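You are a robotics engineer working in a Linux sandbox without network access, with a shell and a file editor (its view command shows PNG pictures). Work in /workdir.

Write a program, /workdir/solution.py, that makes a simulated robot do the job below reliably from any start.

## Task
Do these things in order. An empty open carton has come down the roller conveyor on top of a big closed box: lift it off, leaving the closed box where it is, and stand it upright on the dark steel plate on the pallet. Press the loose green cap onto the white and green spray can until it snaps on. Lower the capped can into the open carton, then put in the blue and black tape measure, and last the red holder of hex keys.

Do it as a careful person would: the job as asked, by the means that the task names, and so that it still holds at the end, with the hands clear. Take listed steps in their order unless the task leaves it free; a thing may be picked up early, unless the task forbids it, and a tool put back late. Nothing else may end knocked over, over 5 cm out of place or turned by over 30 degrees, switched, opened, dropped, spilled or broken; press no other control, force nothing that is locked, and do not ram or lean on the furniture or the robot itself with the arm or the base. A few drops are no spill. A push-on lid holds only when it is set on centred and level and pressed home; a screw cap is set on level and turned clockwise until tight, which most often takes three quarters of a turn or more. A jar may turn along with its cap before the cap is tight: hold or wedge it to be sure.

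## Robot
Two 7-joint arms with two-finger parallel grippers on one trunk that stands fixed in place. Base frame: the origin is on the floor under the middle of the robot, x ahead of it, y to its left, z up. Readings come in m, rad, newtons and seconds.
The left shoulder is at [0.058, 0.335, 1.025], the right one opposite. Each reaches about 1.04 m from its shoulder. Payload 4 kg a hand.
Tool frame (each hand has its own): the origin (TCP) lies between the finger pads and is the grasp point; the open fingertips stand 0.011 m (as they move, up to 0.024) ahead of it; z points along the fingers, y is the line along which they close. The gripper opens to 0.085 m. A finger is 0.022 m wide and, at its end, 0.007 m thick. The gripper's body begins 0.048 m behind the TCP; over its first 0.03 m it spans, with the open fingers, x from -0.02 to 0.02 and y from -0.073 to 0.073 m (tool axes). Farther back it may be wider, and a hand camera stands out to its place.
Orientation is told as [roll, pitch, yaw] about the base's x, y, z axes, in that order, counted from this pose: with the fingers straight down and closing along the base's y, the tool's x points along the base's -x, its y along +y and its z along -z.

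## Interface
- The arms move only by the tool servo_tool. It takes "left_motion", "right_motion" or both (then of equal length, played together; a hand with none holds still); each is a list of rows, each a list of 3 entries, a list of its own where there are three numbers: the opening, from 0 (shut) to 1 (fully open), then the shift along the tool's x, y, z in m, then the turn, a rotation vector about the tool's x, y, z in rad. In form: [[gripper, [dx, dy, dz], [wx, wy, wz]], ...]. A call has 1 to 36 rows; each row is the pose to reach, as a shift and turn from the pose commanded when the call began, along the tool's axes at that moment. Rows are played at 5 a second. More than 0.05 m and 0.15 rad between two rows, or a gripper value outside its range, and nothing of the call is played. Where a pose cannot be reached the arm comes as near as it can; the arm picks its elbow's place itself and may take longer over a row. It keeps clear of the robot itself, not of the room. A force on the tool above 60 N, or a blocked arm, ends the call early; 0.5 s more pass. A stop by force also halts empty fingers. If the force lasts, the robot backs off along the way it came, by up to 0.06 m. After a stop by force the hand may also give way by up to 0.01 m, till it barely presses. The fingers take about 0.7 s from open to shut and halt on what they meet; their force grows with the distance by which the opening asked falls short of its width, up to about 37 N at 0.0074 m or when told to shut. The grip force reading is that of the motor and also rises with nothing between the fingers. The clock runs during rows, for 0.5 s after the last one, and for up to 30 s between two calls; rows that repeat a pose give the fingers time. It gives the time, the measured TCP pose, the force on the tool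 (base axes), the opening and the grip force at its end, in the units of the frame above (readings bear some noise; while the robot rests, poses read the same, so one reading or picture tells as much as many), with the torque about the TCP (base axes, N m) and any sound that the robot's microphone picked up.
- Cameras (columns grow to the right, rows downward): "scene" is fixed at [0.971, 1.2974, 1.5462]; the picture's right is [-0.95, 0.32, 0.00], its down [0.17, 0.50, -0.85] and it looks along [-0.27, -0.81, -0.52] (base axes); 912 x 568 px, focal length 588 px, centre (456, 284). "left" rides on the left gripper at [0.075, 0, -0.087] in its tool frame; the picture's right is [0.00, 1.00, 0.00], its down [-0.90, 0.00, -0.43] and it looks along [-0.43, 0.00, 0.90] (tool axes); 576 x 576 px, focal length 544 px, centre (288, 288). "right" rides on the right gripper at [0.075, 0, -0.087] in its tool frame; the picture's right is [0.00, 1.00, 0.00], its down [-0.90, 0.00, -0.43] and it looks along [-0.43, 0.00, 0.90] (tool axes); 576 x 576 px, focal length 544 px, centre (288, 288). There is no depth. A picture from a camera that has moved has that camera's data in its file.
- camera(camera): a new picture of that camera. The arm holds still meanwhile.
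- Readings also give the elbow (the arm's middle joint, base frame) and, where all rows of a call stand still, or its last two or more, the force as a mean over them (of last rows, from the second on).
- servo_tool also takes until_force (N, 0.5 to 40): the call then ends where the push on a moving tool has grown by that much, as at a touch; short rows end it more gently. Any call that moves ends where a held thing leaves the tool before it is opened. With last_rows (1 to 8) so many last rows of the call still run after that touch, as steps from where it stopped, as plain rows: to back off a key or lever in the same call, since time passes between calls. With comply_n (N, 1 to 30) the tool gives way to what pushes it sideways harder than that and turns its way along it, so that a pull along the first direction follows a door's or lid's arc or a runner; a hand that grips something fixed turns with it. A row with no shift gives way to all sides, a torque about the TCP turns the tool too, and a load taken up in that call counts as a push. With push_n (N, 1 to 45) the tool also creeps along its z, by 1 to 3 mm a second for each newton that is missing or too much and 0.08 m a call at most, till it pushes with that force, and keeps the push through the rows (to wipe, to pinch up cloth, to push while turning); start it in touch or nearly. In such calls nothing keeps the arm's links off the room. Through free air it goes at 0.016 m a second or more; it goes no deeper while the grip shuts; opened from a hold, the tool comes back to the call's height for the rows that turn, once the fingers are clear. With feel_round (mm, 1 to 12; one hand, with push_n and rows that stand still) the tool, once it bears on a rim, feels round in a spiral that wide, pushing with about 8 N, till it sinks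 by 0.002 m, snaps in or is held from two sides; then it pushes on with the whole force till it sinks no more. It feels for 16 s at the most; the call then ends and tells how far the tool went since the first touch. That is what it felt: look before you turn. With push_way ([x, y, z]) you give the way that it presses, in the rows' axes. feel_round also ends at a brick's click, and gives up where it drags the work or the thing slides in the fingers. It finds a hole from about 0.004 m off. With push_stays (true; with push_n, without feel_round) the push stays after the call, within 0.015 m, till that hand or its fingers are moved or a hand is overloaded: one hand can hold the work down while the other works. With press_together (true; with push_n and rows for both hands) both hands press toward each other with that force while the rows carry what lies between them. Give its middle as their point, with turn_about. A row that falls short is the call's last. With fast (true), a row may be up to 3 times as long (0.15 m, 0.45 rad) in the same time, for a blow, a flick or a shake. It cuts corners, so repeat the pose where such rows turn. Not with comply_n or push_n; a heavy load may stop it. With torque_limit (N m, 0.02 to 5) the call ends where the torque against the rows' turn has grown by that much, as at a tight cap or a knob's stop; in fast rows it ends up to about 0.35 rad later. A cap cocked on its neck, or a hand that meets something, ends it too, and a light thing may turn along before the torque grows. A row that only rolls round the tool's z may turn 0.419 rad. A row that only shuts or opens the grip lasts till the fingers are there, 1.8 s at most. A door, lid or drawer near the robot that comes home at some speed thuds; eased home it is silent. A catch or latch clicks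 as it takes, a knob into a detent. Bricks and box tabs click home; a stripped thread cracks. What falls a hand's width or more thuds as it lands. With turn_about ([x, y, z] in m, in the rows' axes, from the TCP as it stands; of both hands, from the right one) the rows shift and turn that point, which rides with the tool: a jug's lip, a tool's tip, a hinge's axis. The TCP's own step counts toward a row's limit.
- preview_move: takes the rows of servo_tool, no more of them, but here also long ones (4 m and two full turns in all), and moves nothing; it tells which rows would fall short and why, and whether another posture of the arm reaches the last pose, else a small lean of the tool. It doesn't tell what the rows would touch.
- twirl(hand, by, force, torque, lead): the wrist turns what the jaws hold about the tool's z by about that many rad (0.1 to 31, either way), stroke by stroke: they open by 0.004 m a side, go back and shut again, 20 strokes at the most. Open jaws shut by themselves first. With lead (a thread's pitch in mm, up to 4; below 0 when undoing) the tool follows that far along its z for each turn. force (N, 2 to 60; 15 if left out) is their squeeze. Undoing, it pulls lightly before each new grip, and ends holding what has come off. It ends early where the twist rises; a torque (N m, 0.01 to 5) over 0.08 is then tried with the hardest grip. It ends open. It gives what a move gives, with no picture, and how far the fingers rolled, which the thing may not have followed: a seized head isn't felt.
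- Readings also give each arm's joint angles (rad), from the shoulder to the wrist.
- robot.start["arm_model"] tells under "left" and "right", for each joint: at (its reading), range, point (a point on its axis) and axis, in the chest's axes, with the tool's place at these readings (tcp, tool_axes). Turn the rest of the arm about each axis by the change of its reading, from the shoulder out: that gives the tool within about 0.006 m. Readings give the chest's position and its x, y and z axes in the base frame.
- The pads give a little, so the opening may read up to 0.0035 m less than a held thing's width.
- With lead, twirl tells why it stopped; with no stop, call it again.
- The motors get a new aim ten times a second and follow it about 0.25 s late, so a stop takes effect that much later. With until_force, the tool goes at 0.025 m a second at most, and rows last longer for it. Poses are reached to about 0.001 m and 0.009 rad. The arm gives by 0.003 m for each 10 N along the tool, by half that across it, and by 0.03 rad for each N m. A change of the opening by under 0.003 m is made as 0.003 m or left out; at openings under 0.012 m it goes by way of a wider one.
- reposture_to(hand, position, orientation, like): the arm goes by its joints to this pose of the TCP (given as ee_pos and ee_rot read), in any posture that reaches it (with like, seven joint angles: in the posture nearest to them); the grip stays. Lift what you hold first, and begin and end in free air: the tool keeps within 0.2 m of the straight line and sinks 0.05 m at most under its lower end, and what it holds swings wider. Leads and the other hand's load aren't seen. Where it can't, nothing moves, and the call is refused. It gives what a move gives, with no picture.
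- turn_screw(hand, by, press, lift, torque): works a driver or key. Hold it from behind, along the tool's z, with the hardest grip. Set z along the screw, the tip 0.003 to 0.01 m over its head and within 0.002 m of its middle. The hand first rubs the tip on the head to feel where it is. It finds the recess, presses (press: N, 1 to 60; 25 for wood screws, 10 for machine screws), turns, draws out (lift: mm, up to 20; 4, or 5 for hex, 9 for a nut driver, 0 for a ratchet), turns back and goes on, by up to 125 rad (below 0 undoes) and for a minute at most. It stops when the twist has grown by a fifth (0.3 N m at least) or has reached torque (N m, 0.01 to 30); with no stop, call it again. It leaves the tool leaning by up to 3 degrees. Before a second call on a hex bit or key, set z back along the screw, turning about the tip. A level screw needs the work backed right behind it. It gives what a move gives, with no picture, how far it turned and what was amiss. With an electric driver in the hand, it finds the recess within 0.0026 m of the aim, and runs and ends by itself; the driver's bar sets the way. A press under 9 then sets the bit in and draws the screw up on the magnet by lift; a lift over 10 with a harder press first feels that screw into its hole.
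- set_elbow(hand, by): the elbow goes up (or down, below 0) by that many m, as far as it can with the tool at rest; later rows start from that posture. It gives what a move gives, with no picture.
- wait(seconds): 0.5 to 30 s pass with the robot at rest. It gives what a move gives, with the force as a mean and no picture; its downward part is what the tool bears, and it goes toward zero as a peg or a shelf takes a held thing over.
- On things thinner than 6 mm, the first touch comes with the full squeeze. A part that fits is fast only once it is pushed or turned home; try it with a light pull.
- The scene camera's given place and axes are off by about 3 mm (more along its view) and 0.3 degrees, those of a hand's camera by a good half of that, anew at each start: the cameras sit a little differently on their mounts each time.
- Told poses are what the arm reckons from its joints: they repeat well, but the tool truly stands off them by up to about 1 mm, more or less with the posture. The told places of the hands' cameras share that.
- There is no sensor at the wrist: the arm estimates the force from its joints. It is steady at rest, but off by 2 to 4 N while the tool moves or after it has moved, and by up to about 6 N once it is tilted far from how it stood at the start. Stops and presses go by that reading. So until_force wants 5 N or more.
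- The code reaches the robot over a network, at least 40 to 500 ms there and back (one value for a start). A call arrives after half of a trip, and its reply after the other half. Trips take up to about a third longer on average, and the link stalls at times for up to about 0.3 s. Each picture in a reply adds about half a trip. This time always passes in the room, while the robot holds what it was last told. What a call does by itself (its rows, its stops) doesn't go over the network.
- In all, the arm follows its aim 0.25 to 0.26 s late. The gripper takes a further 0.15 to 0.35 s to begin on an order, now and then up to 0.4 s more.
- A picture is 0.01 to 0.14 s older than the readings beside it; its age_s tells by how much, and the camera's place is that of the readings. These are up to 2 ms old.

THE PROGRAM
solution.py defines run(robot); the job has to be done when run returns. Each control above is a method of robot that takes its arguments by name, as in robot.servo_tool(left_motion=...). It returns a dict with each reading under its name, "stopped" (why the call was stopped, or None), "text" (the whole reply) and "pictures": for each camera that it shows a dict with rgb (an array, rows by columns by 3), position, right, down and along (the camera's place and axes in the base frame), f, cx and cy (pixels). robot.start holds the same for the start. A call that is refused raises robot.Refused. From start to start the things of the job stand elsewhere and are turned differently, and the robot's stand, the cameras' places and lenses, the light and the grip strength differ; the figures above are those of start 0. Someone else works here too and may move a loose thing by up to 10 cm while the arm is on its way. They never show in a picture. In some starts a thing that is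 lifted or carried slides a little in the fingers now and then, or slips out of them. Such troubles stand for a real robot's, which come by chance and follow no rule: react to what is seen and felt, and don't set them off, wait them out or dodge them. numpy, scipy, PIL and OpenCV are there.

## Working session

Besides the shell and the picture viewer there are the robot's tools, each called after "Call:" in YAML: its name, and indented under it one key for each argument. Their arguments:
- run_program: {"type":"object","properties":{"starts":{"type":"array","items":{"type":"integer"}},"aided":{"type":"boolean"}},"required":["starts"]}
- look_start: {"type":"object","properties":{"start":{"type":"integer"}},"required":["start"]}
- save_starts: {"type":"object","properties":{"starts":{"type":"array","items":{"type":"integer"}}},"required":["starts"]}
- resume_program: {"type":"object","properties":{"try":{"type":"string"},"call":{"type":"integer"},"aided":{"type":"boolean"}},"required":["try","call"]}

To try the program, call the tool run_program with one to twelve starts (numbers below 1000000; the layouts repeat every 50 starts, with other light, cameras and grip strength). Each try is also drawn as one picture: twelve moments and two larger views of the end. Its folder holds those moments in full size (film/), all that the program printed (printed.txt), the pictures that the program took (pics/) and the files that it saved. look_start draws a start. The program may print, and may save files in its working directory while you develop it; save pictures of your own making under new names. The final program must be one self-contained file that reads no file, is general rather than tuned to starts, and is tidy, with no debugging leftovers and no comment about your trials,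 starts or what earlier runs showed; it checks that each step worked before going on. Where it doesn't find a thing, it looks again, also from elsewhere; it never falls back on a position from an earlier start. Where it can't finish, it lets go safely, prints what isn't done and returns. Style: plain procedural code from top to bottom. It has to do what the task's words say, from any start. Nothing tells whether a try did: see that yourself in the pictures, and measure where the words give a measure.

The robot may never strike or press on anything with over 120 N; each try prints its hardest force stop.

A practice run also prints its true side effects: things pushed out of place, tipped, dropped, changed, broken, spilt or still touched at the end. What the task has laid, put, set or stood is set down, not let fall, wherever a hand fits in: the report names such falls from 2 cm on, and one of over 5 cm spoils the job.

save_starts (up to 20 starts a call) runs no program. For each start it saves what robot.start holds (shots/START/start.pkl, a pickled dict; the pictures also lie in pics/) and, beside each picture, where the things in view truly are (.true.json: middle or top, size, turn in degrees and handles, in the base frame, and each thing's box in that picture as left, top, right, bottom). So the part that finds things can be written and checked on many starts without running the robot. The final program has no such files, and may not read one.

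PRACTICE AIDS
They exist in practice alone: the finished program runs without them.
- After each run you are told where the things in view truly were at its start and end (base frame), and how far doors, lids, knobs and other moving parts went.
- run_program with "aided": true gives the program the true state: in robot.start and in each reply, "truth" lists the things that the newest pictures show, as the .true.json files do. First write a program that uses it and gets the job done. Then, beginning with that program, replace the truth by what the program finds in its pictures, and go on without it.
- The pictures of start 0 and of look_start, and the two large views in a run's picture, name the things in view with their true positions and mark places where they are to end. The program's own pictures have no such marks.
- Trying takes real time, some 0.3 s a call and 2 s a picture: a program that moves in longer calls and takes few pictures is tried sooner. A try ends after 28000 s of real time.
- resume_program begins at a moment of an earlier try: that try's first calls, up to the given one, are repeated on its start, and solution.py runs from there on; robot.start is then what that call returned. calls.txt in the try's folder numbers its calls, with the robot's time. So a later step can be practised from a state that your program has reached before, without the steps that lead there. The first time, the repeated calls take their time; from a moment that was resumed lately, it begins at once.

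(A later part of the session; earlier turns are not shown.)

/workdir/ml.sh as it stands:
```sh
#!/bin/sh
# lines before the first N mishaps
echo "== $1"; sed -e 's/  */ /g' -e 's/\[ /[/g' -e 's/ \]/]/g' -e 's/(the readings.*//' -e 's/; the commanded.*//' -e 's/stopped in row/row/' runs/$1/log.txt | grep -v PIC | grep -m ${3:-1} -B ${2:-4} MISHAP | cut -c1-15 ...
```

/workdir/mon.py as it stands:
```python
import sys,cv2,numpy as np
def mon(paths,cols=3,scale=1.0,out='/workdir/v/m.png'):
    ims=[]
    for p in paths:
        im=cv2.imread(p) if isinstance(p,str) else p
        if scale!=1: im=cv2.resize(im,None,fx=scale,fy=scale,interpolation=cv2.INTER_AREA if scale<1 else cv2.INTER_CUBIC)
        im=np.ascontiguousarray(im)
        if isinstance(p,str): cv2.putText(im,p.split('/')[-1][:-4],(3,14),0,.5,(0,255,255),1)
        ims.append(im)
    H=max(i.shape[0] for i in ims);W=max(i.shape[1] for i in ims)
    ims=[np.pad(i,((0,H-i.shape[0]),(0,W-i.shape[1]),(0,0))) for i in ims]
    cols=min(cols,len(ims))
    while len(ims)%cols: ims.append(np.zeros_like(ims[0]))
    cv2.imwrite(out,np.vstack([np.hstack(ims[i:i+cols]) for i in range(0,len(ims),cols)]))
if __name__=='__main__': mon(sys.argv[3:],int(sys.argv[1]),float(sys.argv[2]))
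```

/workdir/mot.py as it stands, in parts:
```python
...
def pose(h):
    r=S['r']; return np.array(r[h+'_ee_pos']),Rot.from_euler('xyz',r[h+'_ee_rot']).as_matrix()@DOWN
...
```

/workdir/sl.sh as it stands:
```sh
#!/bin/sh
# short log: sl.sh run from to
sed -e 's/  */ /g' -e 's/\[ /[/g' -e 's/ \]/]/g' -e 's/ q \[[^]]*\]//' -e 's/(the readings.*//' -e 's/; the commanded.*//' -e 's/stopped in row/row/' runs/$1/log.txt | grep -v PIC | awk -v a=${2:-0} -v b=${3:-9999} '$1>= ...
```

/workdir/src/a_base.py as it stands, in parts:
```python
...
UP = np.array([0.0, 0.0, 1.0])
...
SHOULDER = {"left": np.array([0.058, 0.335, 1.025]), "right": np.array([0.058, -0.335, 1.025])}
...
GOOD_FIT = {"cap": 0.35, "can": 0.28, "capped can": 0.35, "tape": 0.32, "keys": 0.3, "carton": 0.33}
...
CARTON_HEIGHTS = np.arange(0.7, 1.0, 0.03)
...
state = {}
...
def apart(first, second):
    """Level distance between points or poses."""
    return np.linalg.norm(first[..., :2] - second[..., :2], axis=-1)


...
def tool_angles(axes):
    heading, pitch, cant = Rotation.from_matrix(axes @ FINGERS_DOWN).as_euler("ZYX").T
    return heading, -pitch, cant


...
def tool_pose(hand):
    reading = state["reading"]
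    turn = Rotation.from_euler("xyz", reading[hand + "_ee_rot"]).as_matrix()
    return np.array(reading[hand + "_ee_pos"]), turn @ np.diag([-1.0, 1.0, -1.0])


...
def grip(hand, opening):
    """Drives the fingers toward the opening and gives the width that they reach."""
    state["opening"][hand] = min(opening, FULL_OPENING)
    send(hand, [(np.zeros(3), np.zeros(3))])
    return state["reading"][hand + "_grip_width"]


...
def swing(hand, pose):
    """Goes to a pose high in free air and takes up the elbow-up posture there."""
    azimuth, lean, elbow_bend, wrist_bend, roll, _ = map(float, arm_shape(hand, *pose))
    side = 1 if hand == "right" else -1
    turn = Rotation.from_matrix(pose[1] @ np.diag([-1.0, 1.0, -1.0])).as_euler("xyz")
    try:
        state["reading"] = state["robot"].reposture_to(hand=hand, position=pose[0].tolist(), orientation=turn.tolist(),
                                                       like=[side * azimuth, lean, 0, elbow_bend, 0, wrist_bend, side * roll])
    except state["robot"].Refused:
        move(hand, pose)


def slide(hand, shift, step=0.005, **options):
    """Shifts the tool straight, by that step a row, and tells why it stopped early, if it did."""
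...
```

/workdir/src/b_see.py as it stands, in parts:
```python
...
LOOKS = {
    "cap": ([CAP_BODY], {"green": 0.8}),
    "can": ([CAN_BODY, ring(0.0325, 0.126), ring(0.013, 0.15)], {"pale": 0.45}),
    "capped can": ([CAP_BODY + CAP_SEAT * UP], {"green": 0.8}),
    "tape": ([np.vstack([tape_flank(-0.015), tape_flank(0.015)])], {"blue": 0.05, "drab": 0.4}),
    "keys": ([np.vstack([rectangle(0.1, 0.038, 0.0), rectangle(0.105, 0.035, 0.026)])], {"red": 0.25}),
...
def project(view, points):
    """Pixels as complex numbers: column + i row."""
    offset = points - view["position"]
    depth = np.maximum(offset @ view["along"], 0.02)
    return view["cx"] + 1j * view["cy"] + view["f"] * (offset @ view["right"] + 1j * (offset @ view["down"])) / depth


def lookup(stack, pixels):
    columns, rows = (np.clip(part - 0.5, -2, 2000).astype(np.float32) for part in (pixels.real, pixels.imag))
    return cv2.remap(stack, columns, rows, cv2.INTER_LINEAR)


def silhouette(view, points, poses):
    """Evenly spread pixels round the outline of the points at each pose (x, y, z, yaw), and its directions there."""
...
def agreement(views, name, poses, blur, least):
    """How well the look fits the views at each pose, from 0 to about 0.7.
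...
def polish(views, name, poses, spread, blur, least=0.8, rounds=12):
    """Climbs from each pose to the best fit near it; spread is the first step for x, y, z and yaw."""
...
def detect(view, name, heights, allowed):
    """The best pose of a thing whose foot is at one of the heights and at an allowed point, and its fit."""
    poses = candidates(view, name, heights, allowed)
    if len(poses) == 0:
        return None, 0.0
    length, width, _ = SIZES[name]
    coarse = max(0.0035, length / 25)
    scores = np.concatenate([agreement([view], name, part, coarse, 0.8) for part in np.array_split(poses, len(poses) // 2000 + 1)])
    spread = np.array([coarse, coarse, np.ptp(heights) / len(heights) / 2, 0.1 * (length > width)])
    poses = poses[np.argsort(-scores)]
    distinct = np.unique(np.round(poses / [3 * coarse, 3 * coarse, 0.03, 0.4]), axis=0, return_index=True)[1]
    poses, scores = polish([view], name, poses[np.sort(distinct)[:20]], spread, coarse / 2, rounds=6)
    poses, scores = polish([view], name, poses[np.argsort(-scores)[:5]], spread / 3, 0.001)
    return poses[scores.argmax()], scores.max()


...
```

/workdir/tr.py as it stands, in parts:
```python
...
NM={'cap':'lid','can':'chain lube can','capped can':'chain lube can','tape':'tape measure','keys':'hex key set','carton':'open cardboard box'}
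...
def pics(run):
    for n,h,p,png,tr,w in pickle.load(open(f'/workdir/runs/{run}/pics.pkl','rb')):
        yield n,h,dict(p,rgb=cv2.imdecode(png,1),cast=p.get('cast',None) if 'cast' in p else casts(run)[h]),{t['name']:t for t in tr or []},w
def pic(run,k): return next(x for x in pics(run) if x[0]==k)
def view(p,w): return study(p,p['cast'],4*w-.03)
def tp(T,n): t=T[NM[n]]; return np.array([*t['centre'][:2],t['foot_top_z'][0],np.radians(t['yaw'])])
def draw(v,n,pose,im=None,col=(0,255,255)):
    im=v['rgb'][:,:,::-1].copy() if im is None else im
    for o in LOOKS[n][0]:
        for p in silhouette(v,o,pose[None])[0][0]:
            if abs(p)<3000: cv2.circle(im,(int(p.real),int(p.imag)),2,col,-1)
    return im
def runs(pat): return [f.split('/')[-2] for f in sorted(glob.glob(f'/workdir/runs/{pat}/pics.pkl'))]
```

```bash
cd /workdir && cat > x1.py <<'E'

def run(robot):
    state.update(robot=robot, reading=robot.start, opening={"left": 0.06, "right": 0}, held=None)
    def show(t):
        r = state["reading"]
        print(t, np.round(tool_pose("right")[0], 4), np.round(r["right_contact_force"]), r["right_grip_width"], r["right_finger_force"], r.get("heard"), (r["stopped"] or "")[:20])
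    print(np.degrees(tool_angles(tool_pose("right")[1])))
    slide("right", -0.03*UP, step=0.001, until_force=14); show("press")
    grip("right",0.085); show("open")
    for z in (0.886,0.882,0.879,0.877,0.875,0.873):
        for _ in range(2): slide("right", np.array([0.639,-0.525,z])-tool_pose("right")[0]+1e-5)
        grip("right",0); show("grip")
        slide("right", 0.012*UP, step=0.002); show("  lift")
        T={x['name']:x for x in robot.camera(camera="right").get('truth',[])}; print("    can z",T['chain lube can']['centre'][2])
        slide("right", -0.012*UP, step=0.002); show("  down")
        grip("right",0.085); show("  open")
E
cat src/a_base.py src/b_see.py src/c_plan.py src/d_job.py x1.py > solution.py
```

```text
(no output)
```

Call:
resume_program:
  try: "runs/018_start44"
  call: 54
  aided: true

```text
start 44: the program ran to its end; ended at 196 s after 44 calls; force stops 0; side effects: none; picture: runs/023_start44/film.png
truly, at the start (base frame, m): open cardboard box middle [0.922, 0.478, 0.93], turned -135.0 degrees; chain lube can middle [0.639, -0.525, 0.809], turned -118.0 degrees; tape measure middle [0.793, -0.47, 0.761], turned 129.0 degrees; hex key set middle [0.706, -0.348, 0.742], turned 64.0 degrees; cardboard box middle [0.926, 0.477, 0.695], turned -135.0 degrees
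truly, at the end (base frame, m): open cardboard box middle [0.29, -0.823, 0.818], turned 90.0 degrees; chain lube can middle [0.639, -0.525, 0.809], turned -119.0 degrees; tape measure middle [0.793, -0.47, 0.761], turned 129.0 degrees; hex key set middle [0.706, -0.348, 0.742], turned 64.0 degrees; cardboard box middle [0.926, 0.477, 0.695], turned -135.0 degrees; lid middle [0.639, -0.525, 0.882], turned -161.0 degrees
[-15.10274656   0.40107046  -0.2864789 ]
press [ 0.6388 -0.5251  0.889 ] [2. 0. 1.] 0.0648 26.7 snap stopped in row 19 (r
open [ 0.6383 -0.5252  0.8891] [ 2.  1. -1.] 0.0848 0.0 None 
grip [ 0.6392 -0.5251  0.8861] [ 2. -0. -0.] 0.0648 27.7 None 
  lift [ 0.6389 -0.525   0.898 ] [ 1.  2. -5.] 0.0648 28.1 None 
    can z 0.821
  down [ 0.639  -0.5252  0.8862] [ 1.  0. -2.] 0.0648 27.7 None 
  open [ 0.6392 -0.5247  0.8864] [1. 1. 0.] 0.0848 0.0 None 
grip [ 0.6397 -0.5252  0.8826] [ 1. -0. -1.] 0.0648 27.5 None 
  lift [ 0.6398 -0.5248  0.8941] [ 1. -0. -5.] 0.0648 27.7 None 
    can z 0.82
  down [ 0.6398 -0.5254  0.8827] [ 2.  0. -2.] 0.0648 27.6 None 
  open [ 0.6399 -0.5254  0.8829] [2. 0. 1.] 0.0848 0.1 None 
grip [ 0.6392 -0.5253  0.8798] [1. 0. 1.] 0.0648 27.9 None 
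  lift [ 0.639  -0.5251  0.891 ] [ 1.  2. -6.] 0.0648 27.9 None 
    can z 0.82
  down [ 0.6387 -0.5255  0.8798] [ 1.  2. -3.] 0.0648 27.4 None 
  open [ 0.6389 -0.5256  0.88  ] [ 1.  1. -1.] 0.0848 0.1 None 
grip [ 0.6389 -0.5253  0.877 ] [ 2. -0.  0.] 0.0648 27.9 None 
  lift [ 0.6391 -0.5249  0.8891] [ 1.  3. -2.] 0.0648 27.6 None 
    can z 0.821
  down [ 0.6391 -0.5254  0.8768] [ 1.  2. -1.] 0.0648 27.7 None 
  open [ 0.6393 -0.5254  0.8771] [1. 0. 2.] 0.0848 0.1 None 
grip [ 0.6388 -0.5249  0.8762] [2. 2. 1.] 0.0648 27.6 None 
  lift [ 0.639  -0.5247  0.8874] [ 0.  1. -3.] 0.0648 27.6 None 
    can z 0.82
  down [ 0.6382 -0.5248  0.8762] [ 1.  3. -0.] 0.0648 27.0 None 
  open [ 0.6384 -0.5249  0.8758] [1. 1. 1.] 0.0848 0.0 None 
grip [ 0.6398 -0.5251  0.8758] [2. 1. 4.] 0.0648 27.5 pop 
  lift [ 0.6394 -0.5248  0.8859] [ 1.  0. -1.] 0.0648 27.4 None 
    can z 0.809
  down [ 0.6393 -0.5254  0.8759] [1. 0. 5.] 0.0648 27.9 None 
  open [ 0.6394 -0.5252  0.8738] [0. 0. 2.] 0.0853 0.0 None
```

```bash
cd /workdir; ./sl.sh 018_start32 20 100 110 | grep -E "detect carton|repos l|MISHAP|refit" | cut -c1-100| head -40; ./ml.sh 018_start9 7 1 | cut -c1-110; ./sl.sh 018_start9 | grep -A4 MISHAP | tail -3; ./sl.sh 018_start6 | grep -B4 -A3 MISHAP | cut -c1-100
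```

```text
 30.5 #12 repos l 0 [0.612 0.484 1.43] w0.0604/0 F [1. 1. -0.] 
 34.1 #14 repos l 0 [0.244 0.687 1.464] w0.0604/0 F [0. 1. -0.] 
 34.1 detect carton 0.48 [0.318 0.888 0.843 1.573] err [4.4 -2.3 3.5] yaw 0 tilt 0
 38.0 #16 repos l 0 [0.243 0.798 1.396] w0.0604/0 F [2. -1. 0.] 
 38.0 detect carton 0.43 [0.311 0.88 0.862 1.573] err [-3.3 -10.1 22.3] yaw 0 tilt 0
 41.8 #18 repos l 0 [0.249 0.746 1.446] w0.0604/0 F [-1. -2. 0.] 
 41.8 detect carton 0.48 [0.319 0.889 0.843 1.572] err [4.7 -1.2 2.6] yaw 0 tilt 0
 45.7 #20 repos l 0 [0.438 0.654 1.454] w0.0604/0 F [-0. -0. -0.] 
 45.7 detect carton 0.06 [0.349 1.077 0.701 1.568] err [34.8 187.1 -138.6] yaw -0 tilt 0
 49.3 #22 repos l 0 [0.133 0.617 1.473] w0.0604/0 F [0. -1. 0.] 
 49.3 detect carton 0.48 [0.318 0.888 0.841 1.572] err [4.3 -1.5 1.5] yaw 0 tilt 0
 53.0 #24 repos l 0 [0.243 0.799 1.393] w0.0604/0 F [-0. -2. 0.] 
 53.0 detect carton 0.42 [0.322 0.893 0.652 1.573] err [7.7 2.9 -188.] yaw 0 tilt 0
 56.6 #26 repos l 0 [0.306 0.859 1.26] w0.0604/0 F [0. 0. -0.] 
 56.6 detect carton 0.48 [0.319 0.89 0.843 1.571] err [4.9 -0.3 3.3] yaw 0 tilt 0
 61.7 #28 repos l 0 [0.062 0.87 1.417] w0.0604/0 F [-1. -1. 1.] 
 61.7 detect carton 0.39 [0.335 0.958 0.767 -0.003] err [21.2 68. -72.8] yaw 90 tilt 0
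 67.0 #30 repos l 0 [0.296 0.869 1.326] w0.0604/0 F [1. -0. 1.] 
 67.0 detect carton 0.39 [0.341 0.915 0.78 1.572] err [27. 25.1 -60.4] yaw 0 tilt 0
 70.6 #32 repos l 0 [0.258 0.819 1.372] w0.0604/0 F [1. -1. 2.] 
 70.6 detect carton 0.43 [0.317 0.885 0.851 1.572] err [2.5 -4.8 10.5] yaw 0 tilt 0
 76.6 #34 repos l 0 [0.527 0.335 1.464] w0.0604/0 F [1. 1. 1.] 
 76.6 MISHAP the carton is nowhere to be seen
 84.5 #37 repos l 0 [0.13 0.756 1.442] w0.0604/0 F [-1. 1. -0.] 
 84.5 detect carton 0.49 [0.317 0.889 0.842 1.573] err [3.1 -1.5 1.6] yaw 0 tilt 0
 89.2 #39 repos l 0 [0.242 0.799 1.394] w0.0604/0 F [-0. 0. -1.] 
 89.2 detect carton 0.48 [0.318 0.889 0.844 1.574] err [4.1 -1. 3.6] yaw 0 tilt 0
 95.2 #41 repos l 0 [0.219 0.732 1.176] w0.0604/0 F [0. 1. 1.] 
 96.3 refit carton 0.47 [0.318 0.888 0.844 1.571] err [4.2 -1.8 3.6] yaw 0 tilt 0
== 018_start9
 137.8 #59 servo r 1 [0.48 -0.47 0.872] w0.0845/0 F [-0. 0. -2.] q [-0.5 0.5 -0.3 1.8 0.2 0.9 -0.1] 
 137.8 STEP pack capped can
 139.3 #60 servo r 4 [0.48 -0.47 0.98] w0.0848/0 F [-1. 1. -1.] q [-0.5 0.4 -0.3 1.6 0.1 1.2 -0.] 
 139.3 hold capped can turn 345 tilt 0 worth 1.00
 141.8 #61 servo r 1 [0.48 -0.47 0.98] w0.0848/0 F [-1. 0. -0.] q [-0.5 0.4 -0.3 1.6 0.1 1.2 -0.] 
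 142.7 #62 servo r 1 [0.48 -0.467 0.978] w0.0848/0 F [1. -1. 1.] q [-0.5 0.4 -0.3 1.6 0.1 1.2 -0.1] 
 142.7 refit capped can 0.67 [0.484 -0.446 0.728 0.] err [1.8 1.8 0.3] yaw -0 tilt 0
 142.7 MISHAP the capped can is no longer where it was
 146.1 #65 servo r 5 [0.536 -0.484 1.183] w0.0848/0 F [-0. 1. -1.] 
 146.1 detect capped can 0.62 [0.484 -0.446 0.728 0.] err [1.6 2.2 0.3] yaw -0 tilt 0
 146.1 hold capped can turn 345 tilt 0 worth 1.00
 204.8 #81 servo r 13 [0.653 -0.531 0.977] w0.0661/0 F [-1. 0. -2.] 
 204.8 refit tape 0.40 [0.655 -0.528 0.727 -0.15] err [-1.6 -0.4 -1.1] yaw 0 tilt 1
 207.3 #83 servo r 3 [0.657 -0.528 0.849] w0.0661/0 F [-2. 0. 0.] 
 207.3 refit tape 0.29 [0.652 -0.527 0.727 -0.107] err [-4.7 0.9 -1.1] yaw 3 tilt 1
 207.3 MISHAP the tape is no longer where it was
 210.1 #85 servo r 5 [0.655 -0.529 0.975] w0.0661/0 F [-2. 1. -1.] 
 211.8 #86 servo r 4 [0.62 -0.518 1.128] w0.0661/0 F [-2. 1. -0.] 
 211.8 detect tape 0.50 [0.654 -0.528 0.727 2.99] err [-2.9 -0.1 -1.1] yaw 0 tilt 1
```

```bash
cd /workdir && grep -h "refit tape" runs/01[348]*/log.txt | awk '{print $4}' | sort -n | tr '\n' ' '; echo; grep -h "refit keys" runs/01[348]*/log.txt | awk '{print $4}' | sort -n | tr '\n' ' '; cat > t1.py <<'E'
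from tr import *
ims=[]
for run,ks in [('018_start6',(82,84))]+[(r,None) for r in ('018_start10','018_start49','018_start9','018_start16')]:
    P=[x for x in pics(run) if x[1]=='right' and 'tape measure' in x[3] and .06<x[4]<.07 and abs(x[4]-.066)<.0008 and np.linalg.norm(tp(x[3],'tape')[:2]-x[2]['position'][:2])<.13 and x[2]['position'][2]<1.0]
    if ks: P=[pic(run,k) for k in ks]
    for n,h,p,T,w in P[:2 if ks else 1]:
        v=view(p,w); pose=tp(T,'tape'); im=draw(v,'tape',pose); c=project(v,pose[:3]+[0,0,.035]); 
        cv2.putText(im,'%.2f'%agreement([v],'tape',pose[None],.001,.6)[0],(200,120),0,1,(0,255,0),2)
        ims.append(im[80:480,160:420])
cv2.imwrite('v/m.png',np.hstack(ims))
E
python3 t1.py
```

```text
0.29 0.31 0.32 0.33 0.33 0.34 0.37 0.38 0.39 0.39 0.40 0.41 0.41 0.44 0.44 0.45 0.45 0.45 0.46 0.47 0.47 0.47 0.48 0.49 0.49 0.49 0.49 0.49 0.50 0.50 0.50 0.50 0.50 0.51 0.51 0.51 0.52 0.52 0.52 0.53 0.53 0.53 0.54 0.54 0.54 0.54 0.55 0.55 0.57 0.58 0.59 0.59 0.60 0.60 0.61 0.61 
-0.00 -0.00 0.16 0.36 0.37 0.38 0.39 0.39 0.39 0.40 0.40 0.41 0.41 0.41 0.41 0.41 0.42 0.42 0.42 0.42 0.43 0.43 0.43 0.43 0.43 0.43 0.44 0.44 0.44 0.44 0.44 0.45 0.45 0.45 0.45 0.46 0.46 0.46 0.47 0.47 0.47 0.47 0.47 0.47 0.48 0.49 0.50 0.50 0.52 0.54 0.55 0.55 
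```

View /workdir/v/m.png

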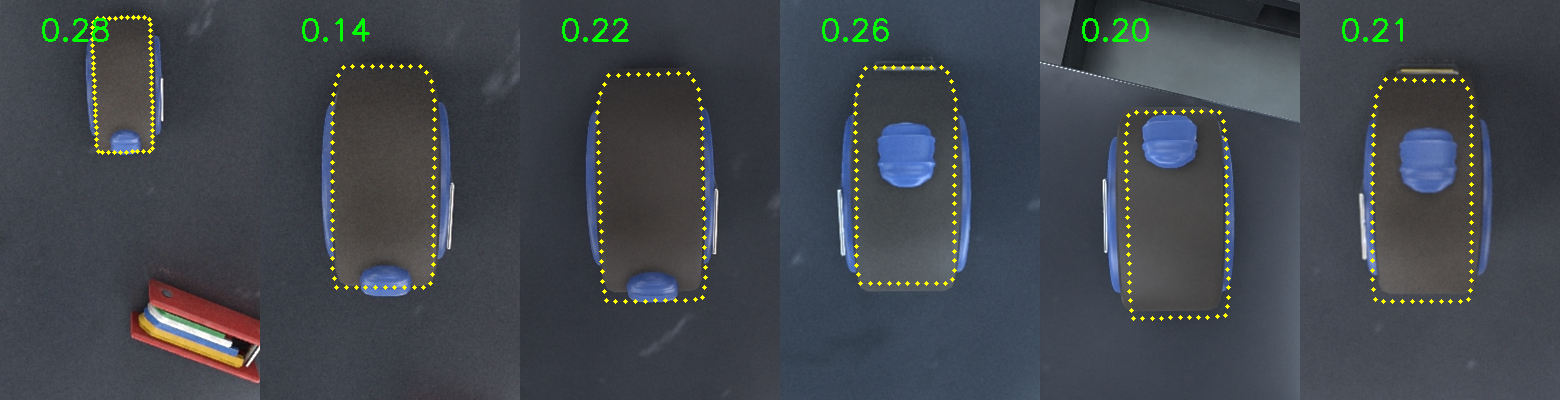

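```bash
cd /workdir && nproc && cat > tv2.py <<'E'
from tr import *
import multiprocessing as mp
cv2.setNumThreads(1)
names=sys.argv[2].split(',')
def job(run):
    out=[]
    for n,h,p,T,w in pics(run):
        if p['position'][2]<1.15 or w<.055: continue
        v=None
        for k in names:
            if (h=='left')!=(k=='carton') or (k=='carton' and p['position'][2]<1.33): continue
            if k in('can','cap') and n>30: continue
            v=v or view(p,w)
            H=CARTON_HEIGHTS if k=='carton' else [.728]
            t0=time.time(); pose,fit=detect(v,k,H,lambda f:apart(f,SHOULDER[h])<1.1); dt=time.time()-t0
            t=tp(T,k) if NM[k] in T else None
            vis=0 if t is None else lookup(v['clear'],silhouette(v,LOOKS[k][0][0],t[None])[0]).mean()
            err=9 if t is None or pose is None else np.linalg.norm(pose[:3]-t[:3])
            out.append((k,run,n,fit,err,vis,dt))
    return out
with mp.Pool() as P: R=sum(P.map(job,runs(sys.argv[1])),[])
for k in names:
    r=[x for x in R if x[0]==k]; tol=.02
    good=np.array([x[3] for x in r if x[4]<tol and x[5]>.95]); bad=sorted([(round(x[3],2),x[1][2:],x[2],round(x[4],3),round(x[5],1)) for x in r if x[4]>=tol])[::-1]
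    miss=[(x[1][2:],x[2],round(x[3],2)) for x in r if x[5]>.95 and (x[4]>=tol or x[3]<GOOD_FIT[k])]
    print(k,len(r),'t%.1f'%np.mean([x[6] for x in r]),'good',len(good),np.round(np.percentile(good,[0,2,10,50]),2),'\n  false',*bad[:7],'\n  miss',len(miss),*miss[:8])
E
time OMP_NUM_THREADS=1 python3 tv2.py '01[348]*' tape,keys,can,cap,carton | sed -e 's/np.float[0-9]*//g' -e "s/[()']//g"
```

```text
2
tape 406 t0.1 good 107 [0.13 0.38 0.43 0.48] 
  false 0.53, 8_start32, 4, 0.022, 0.7 0.51, 4_start32, 4, 0.022, 0.6 0.27, 8_start7, 4, 0.399, 0.0 0.25, 8_start7, 29, 0.401, 0.0 0.21, 8_start49, 27, 0.419, 0.0 0.2, 8_start44, 27, 0.42, 0.1 0.19, 4_start13, 31, 0.259, 0.0 
  miss 1 4_start4, 29, 0.13
keys 406 t0.1 good 85 [0.37 0.38 0.44 0.48] 
  false 0.25, 4_start44, 18, 0.035, 0.3 0.24, 4_start44, 74, 0.036, 0.3 0.23, 4_start44, 102, 0.036, 0.3 0.23, 4_start44, 46, 0.038, 0.3 0.2, 4_start44, 88, 0.037, 0.3 0.19, 8_start5, 10, 0.026, 0.3 0.18, 8_start40, 79, 0.035, 0.3 
  miss 1 3_start17, 29, 0.13
can 154 t0.8 good 22 [0.29 0.34 0.4  0.46] 
  false 0.19, 4_start32, 10, 0.656, 0.0 0.18, 8_start32, 10, 0.656, 0.0 0.16, 8_start40, 10, 0.98, 0.0 0.16, 8_start16, 10, 0.795, 0.0 0.16, 4_start40, 10, 0.98, 0.0 0.16, 4_start16, 10, 0.795, 0.0 0.16, 3_start17, 10, 0.845, 0.0 
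  miss 4 3_start17, 29, 0.1 4_start16, 29, 0.13 4_start28, 29, 0.13 8_start16, 29, 0.12
cap 154 t0.1 good 4 [0.59 0.59 0.6  0.64] 
  false 0.66, 8_start5, 6, 9, 0 0.66, 8_start40, 4, 9, 0 0.66, 8_start34, 4, 9, 0 0.66, 4_start8, 4, 9, 0 0.66, 4_start40, 4, 9, 0 0.66, 4_start4, 4, 9, 0 0.66, 4_start34, 4, 9, 0 
  miss 3 4_start32, 29, 0.0 4_start34, 29, 0.0 4_start4, 29, 0.0
carton 77 t0.8 good 6 [0.48 0.48 0.48 0.48] 
  false 0.43, 8_start32, 17, 0.025, 0.9 0.42, 8_start32, 25, 0.188, 0.9 0.41, 8_start34, 17, 0.025, 0.9 0.39, 8_start32, 31, 0.071, 0.6 0.39, 8_start32, 29, 0.102, 0.5 0.06, 8_start32, 21, 0.235, 0.2 0.0, 8_start40, 13, 9, 0.0 
  miss 0
real	2m49.238s
user	5m21.863s
sys	0m5.282s
```

```bash
cd /workdir && python3 - <<'E'
p='/workdir/src/b_see.py'; s=open(p).read()
s=s.replace('''    poses, scores = polish([view], name, poses[np.argsort(-scores)[:5]], spread / 3, 0.001)
    return poses[scores.argmax()], scores.max()
''','''    scores *= abs(poses[:, 2] - np.mean(heights)) <= np.ptp(heights) / 2 + 0.015
    poses, scores = polish([view], name, poses[np.argsort(-scores)[:8]], spread / [3, 3, 1, 3], 0.001, rounds=14)
    return poses[scores.argmax()], scores.max()
''')
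s=s.replace('{"blue": 0.05, "drab": 0.4}','{"blue": 0.04, "drab": 0.4}')
open(p,'w').write(s)
E
sed -i 's/x\[4\]<tol and x\[5\]>.95/x[4]<tol and x[5]>.8/' tv2.py; time OMP_NUM_THREADS=1 python3 tv2.py '01[348]*' carton | sed -e 's/np.float[0-9]*//g' -e "s/[()']//g"; cat tm.py | head -60
```

```text
carton 77 t0.9 good 46 [0.4  0.41 0.42 0.48] 
  false 0.45, 8_start32, 15, 0.048, 1.0 0.41, 8_start34, 17, 0.025, 0.9 0.4, 8_start32, 31, 0.185, 0.6 0.4, 8_start32, 29, 0.223, 0.5 0.39, 4_start16, 15, 0.02, 0.9 0.22, 8_start34, 21, 0.032, 0.3 0.07, 8_start32, 21, 0.162, 0.2 
  miss 1 8_start32, 15, 0.45
import sys,time
from lib import *
exec(''.join(open('src/'+f).read() for f in('a_base.py','b_see.py','c_plan.py')))
NM={'cap':'lid','can':'chain lube can','tape':'tape measure','keys':'hex key set','carton':'open cardboard box'}
def setup(s):
    T=truth(s);R,o=room(s); things.clear(); state['plate']=.728
    things['cap']=np.array([*(R@[-.035,-.145,0]+o)[:2],.728,0])
    for n in('can','tape','keys'): things[n]=np.array([*T[NM[n]]['centre'][:2],.728,np.radians(T[NM[n]]['yaw'])])
    rows,cols=np.mgrid[-MAP_HALF:MAP_HALF,-MAP_HALF:MAP_HALF]*MAP_CELL; c=things['cap'][:3].copy()
    P=c+np.dstack([cols,rows,0*rows]); Q=(P-o)@R; d=P-SHOULDER['right']; r=np.hypot(d[...,0],d[...,1]); az=np.degrees(np.arctan2(d[...,1],d[...,0]))
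    m=(Q[...,0]>-.115)&(Q[...,1]<-.07)&(Q[...,1]>-1.05)&(r>.33)&(r<1)&(az>-88)
    for p in things.values(): m&=apart(P,p)>.06
    state['steel']=(c,cv2.distanceTransform(m.astype(np.uint8),cv2.DIST_L2,5)*MAP_CELL); return R,o
TT=[0,8,15,22,30,38,45]
if __name__=='__main__':
  for s in (map(int,sys.argv[1:]) if sys.argv[1:] else range(50)):
    R,o=setup(s); t0=time.time()
    h,m=carton_stand(np.array([0,-.114,.158]),np.radians(20)); things['carton']=np.append(m,h)
    out='%2d r%.2f h%4.0f|'%(s,apart(m,SHOULDER['right']),np.degrees(wrap(h-bearing('right',m))))
    W=ways_to_hold('cap',things['can']+[0,0,CAP_SEAT,0])
    h,t,w=best_hold('cap',(W,np.zeros(len(W))),TT,ignore=['can']); out+='cap t%2.0f %.1f|'%(np.degrees(t),w)
    W_=[w]; things['capped can']=things.pop('can'); del things['cap']
    for n in('capped can','tape','keys'):
        h,t,w=best_hold(n,carton_places(n),TT)
        if w<.25:
            h,t,w=best_hold(n,near_places(n),[15,30,38,45,52,60],[0,20,40]); p,w2=best_place(n,near_places(n),t); out+='FETCH t%.0f s%.0f %.1f r%.2f '%(np.degrees(t),np.degrees(wrap(2*h))/2,w,apart(p,SHOULDER['right'])); things[n]=p; W_.append(0)
            h,t,w=best_hold(n,carton_places(n),TT)
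        p,w2=best_place(n,carton_places(n),t); things[n]=p; W_.append(w)
        l=(p[:3]-things['carton'][:3])@yawed(things['carton'][3])
        out+='%s t%2.0f %.1f (%3.0f %2.0f)|'%(n[:3],np.degrees(t),w,l[0]*100,l[1]*100)
    if min(W_)<.5 or sys.argv[1:]: print(out)
  print(time.time()-t0)
real	0m40.543s
user	1m15.364s
sys	0m1.526s
```

```bash
cd /workdir && cat > t1.py <<'E'
from tr import *
ims=[]
for run,k in [('018_start32',15),('018_start34',17),('018_start32',29)]:
    n,h,p,T,w=pic(run,k); v=view(p,w); t=tp(T,'carton')
    pose,fit=detect(v,'carton',CARTON_HEIGHTS,lambda f:apart(f,SHOULDER[h])<1.1)
    im=draw(v,'carton',pose,col=(0,0,255)); ims.append(im); print(pose,fit,t,polish([v],'carton',t[None],[.002,.002,.002,.01],.001))
cv2.imwrite('v/m.png',np.hstack(ims))
E
python3 t1.py
```

```text
[0.3033 0.8831 0.8864 1.5741] 0.4488534848803256 [ 0.314   0.89    0.84   -1.5708] (array([[ 0.3214,  0.8944,  0.8338, -1.5738]]), array([0.4]))
[0.3668 0.7353 0.864  1.568 ] 0.4138683853486325 [ 0.364   0.74    0.84   -1.5708] (array([[ 0.3636,  0.7377,  0.844 , -1.5737]]), array([0.3012]))
[ 0.4102  0.9961  0.6697 -0.0006] 0.3959416921953586 [ 0.314   0.89    0.84   -1.5708] (array([[ 0.3156,  0.8891,  0.8433, -1.5757]]), array([0.3286]))
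```

View /workdir/v/m.png

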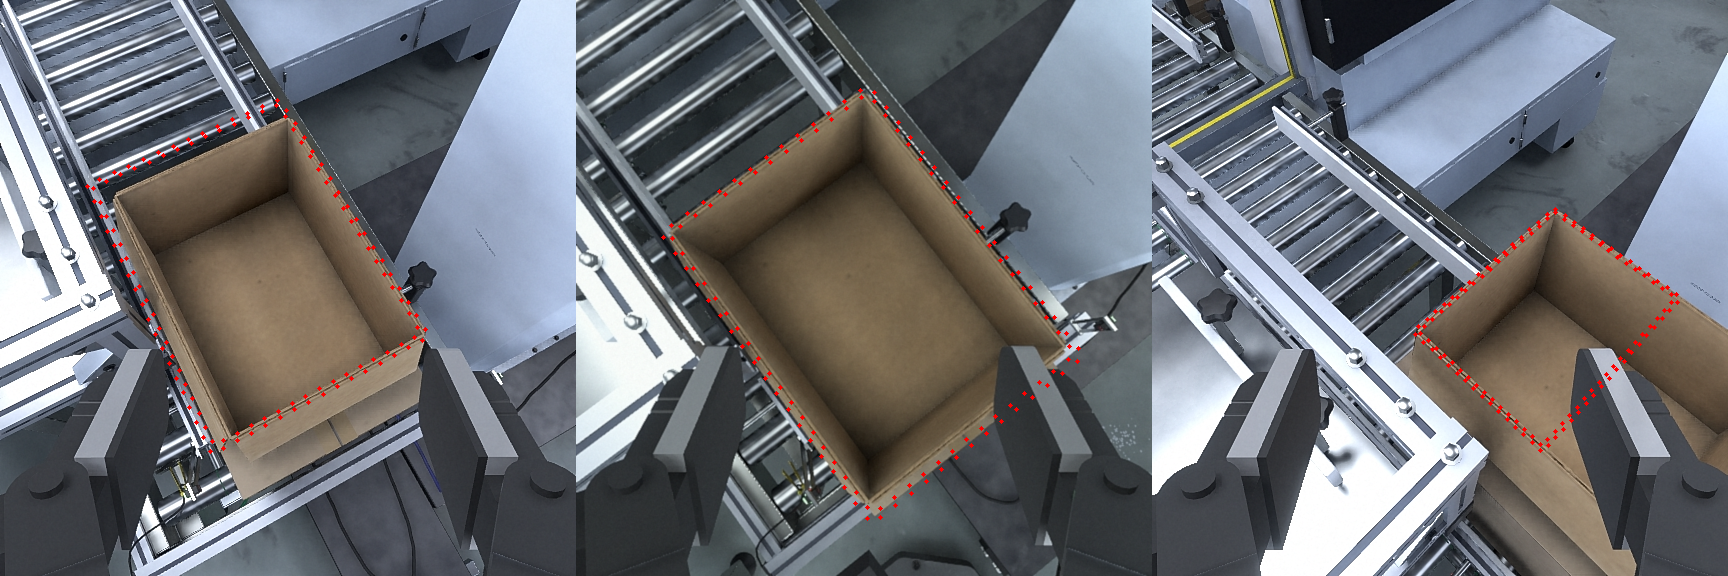

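```bash
cd /workdir && cat > t5.py <<'E'
from tr import *
import multiprocessing as mp
cv2.setNumThreads(1)
def job(run):
    V=[];P=[];out=[]
    for n,h,p,T,w in pics(run):
        if h!='left' or p['position'][2]<1.33: continue
        v=view(p,w); pose,fit=detect(v,'carton',CARTON_HEIGHTS,lambda f:apart(f,np.zeros(2))<1.4)
        if fit<.33: V=[];P=[]; continue
        V.append(v);P.append(pose)
        if len(V)>1:
            t=tp(T,'carton')
            q,f=polish(V[-2:],'carton',np.repeat(P[-2:],6,0),[.006,.006,.025,.03],.003,rounds=8)
            q,f=polish(V[-2:],'carton',q,[.002,.002,.005,.01],.001)
            out.append((run[2:],n,round(float(f.max()),2),np.round((q[f.argmax()]-t)[:3]*1000).astype(int).tolist(),round(float(np.linalg.norm(V[-1]['position']-V[-2]['position'])),2)))
    return out
with mp.Pool() as P: R=sum(P.map(job,runs('01[348]*')),[])
E_=np.array([r[3] for r in R]); print(len(R),np.median(E_,0),np.percentile(abs(E_),90,axis=0),np.percentile([r[2] for r in R],[0,10,50]))
for r in R:
    if np.abs(r[3]).max()>7 or r[2]<.4: print(r)
E
time OMP_NUM_THREADS=1 python3 t5.py
```

```text
35 [ 4. -1.  3.] [5.6 4.  7.6] [0.27 0.39 0.46]
('3_start0', 24, 0.27, [-3, 33, 3], 0.0)
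('4_start13', 17, 0.47, [3, -2, 8], 0.12)
('4_start13', 19, 0.48, [3, -2, 8], 0.07)
('4_start16', 17, 0.39, [1, 3, 6], 0.17)
('4_start28', 17, 0.39, [6, 0, 6], 0.18)
('8_start16', 17, 0.39, [1, 3, 7], 0.14)
('8_start32', 17, 0.42, [10, -2, 3], 0.14)
('8_start32', 19, 0.44, [10, -1, 3], 0.08)
('8_start32', 31, 0.36, [5, -1, -174], 0.28)
('8_start34', 25, 0.41, [1, 0, 13], 0.23)
('8_start9', 15, 0.47, [8, -1, 1], 0.16)
real	0m56.281s
user	1m39.409s
sys	0m1.471s
```

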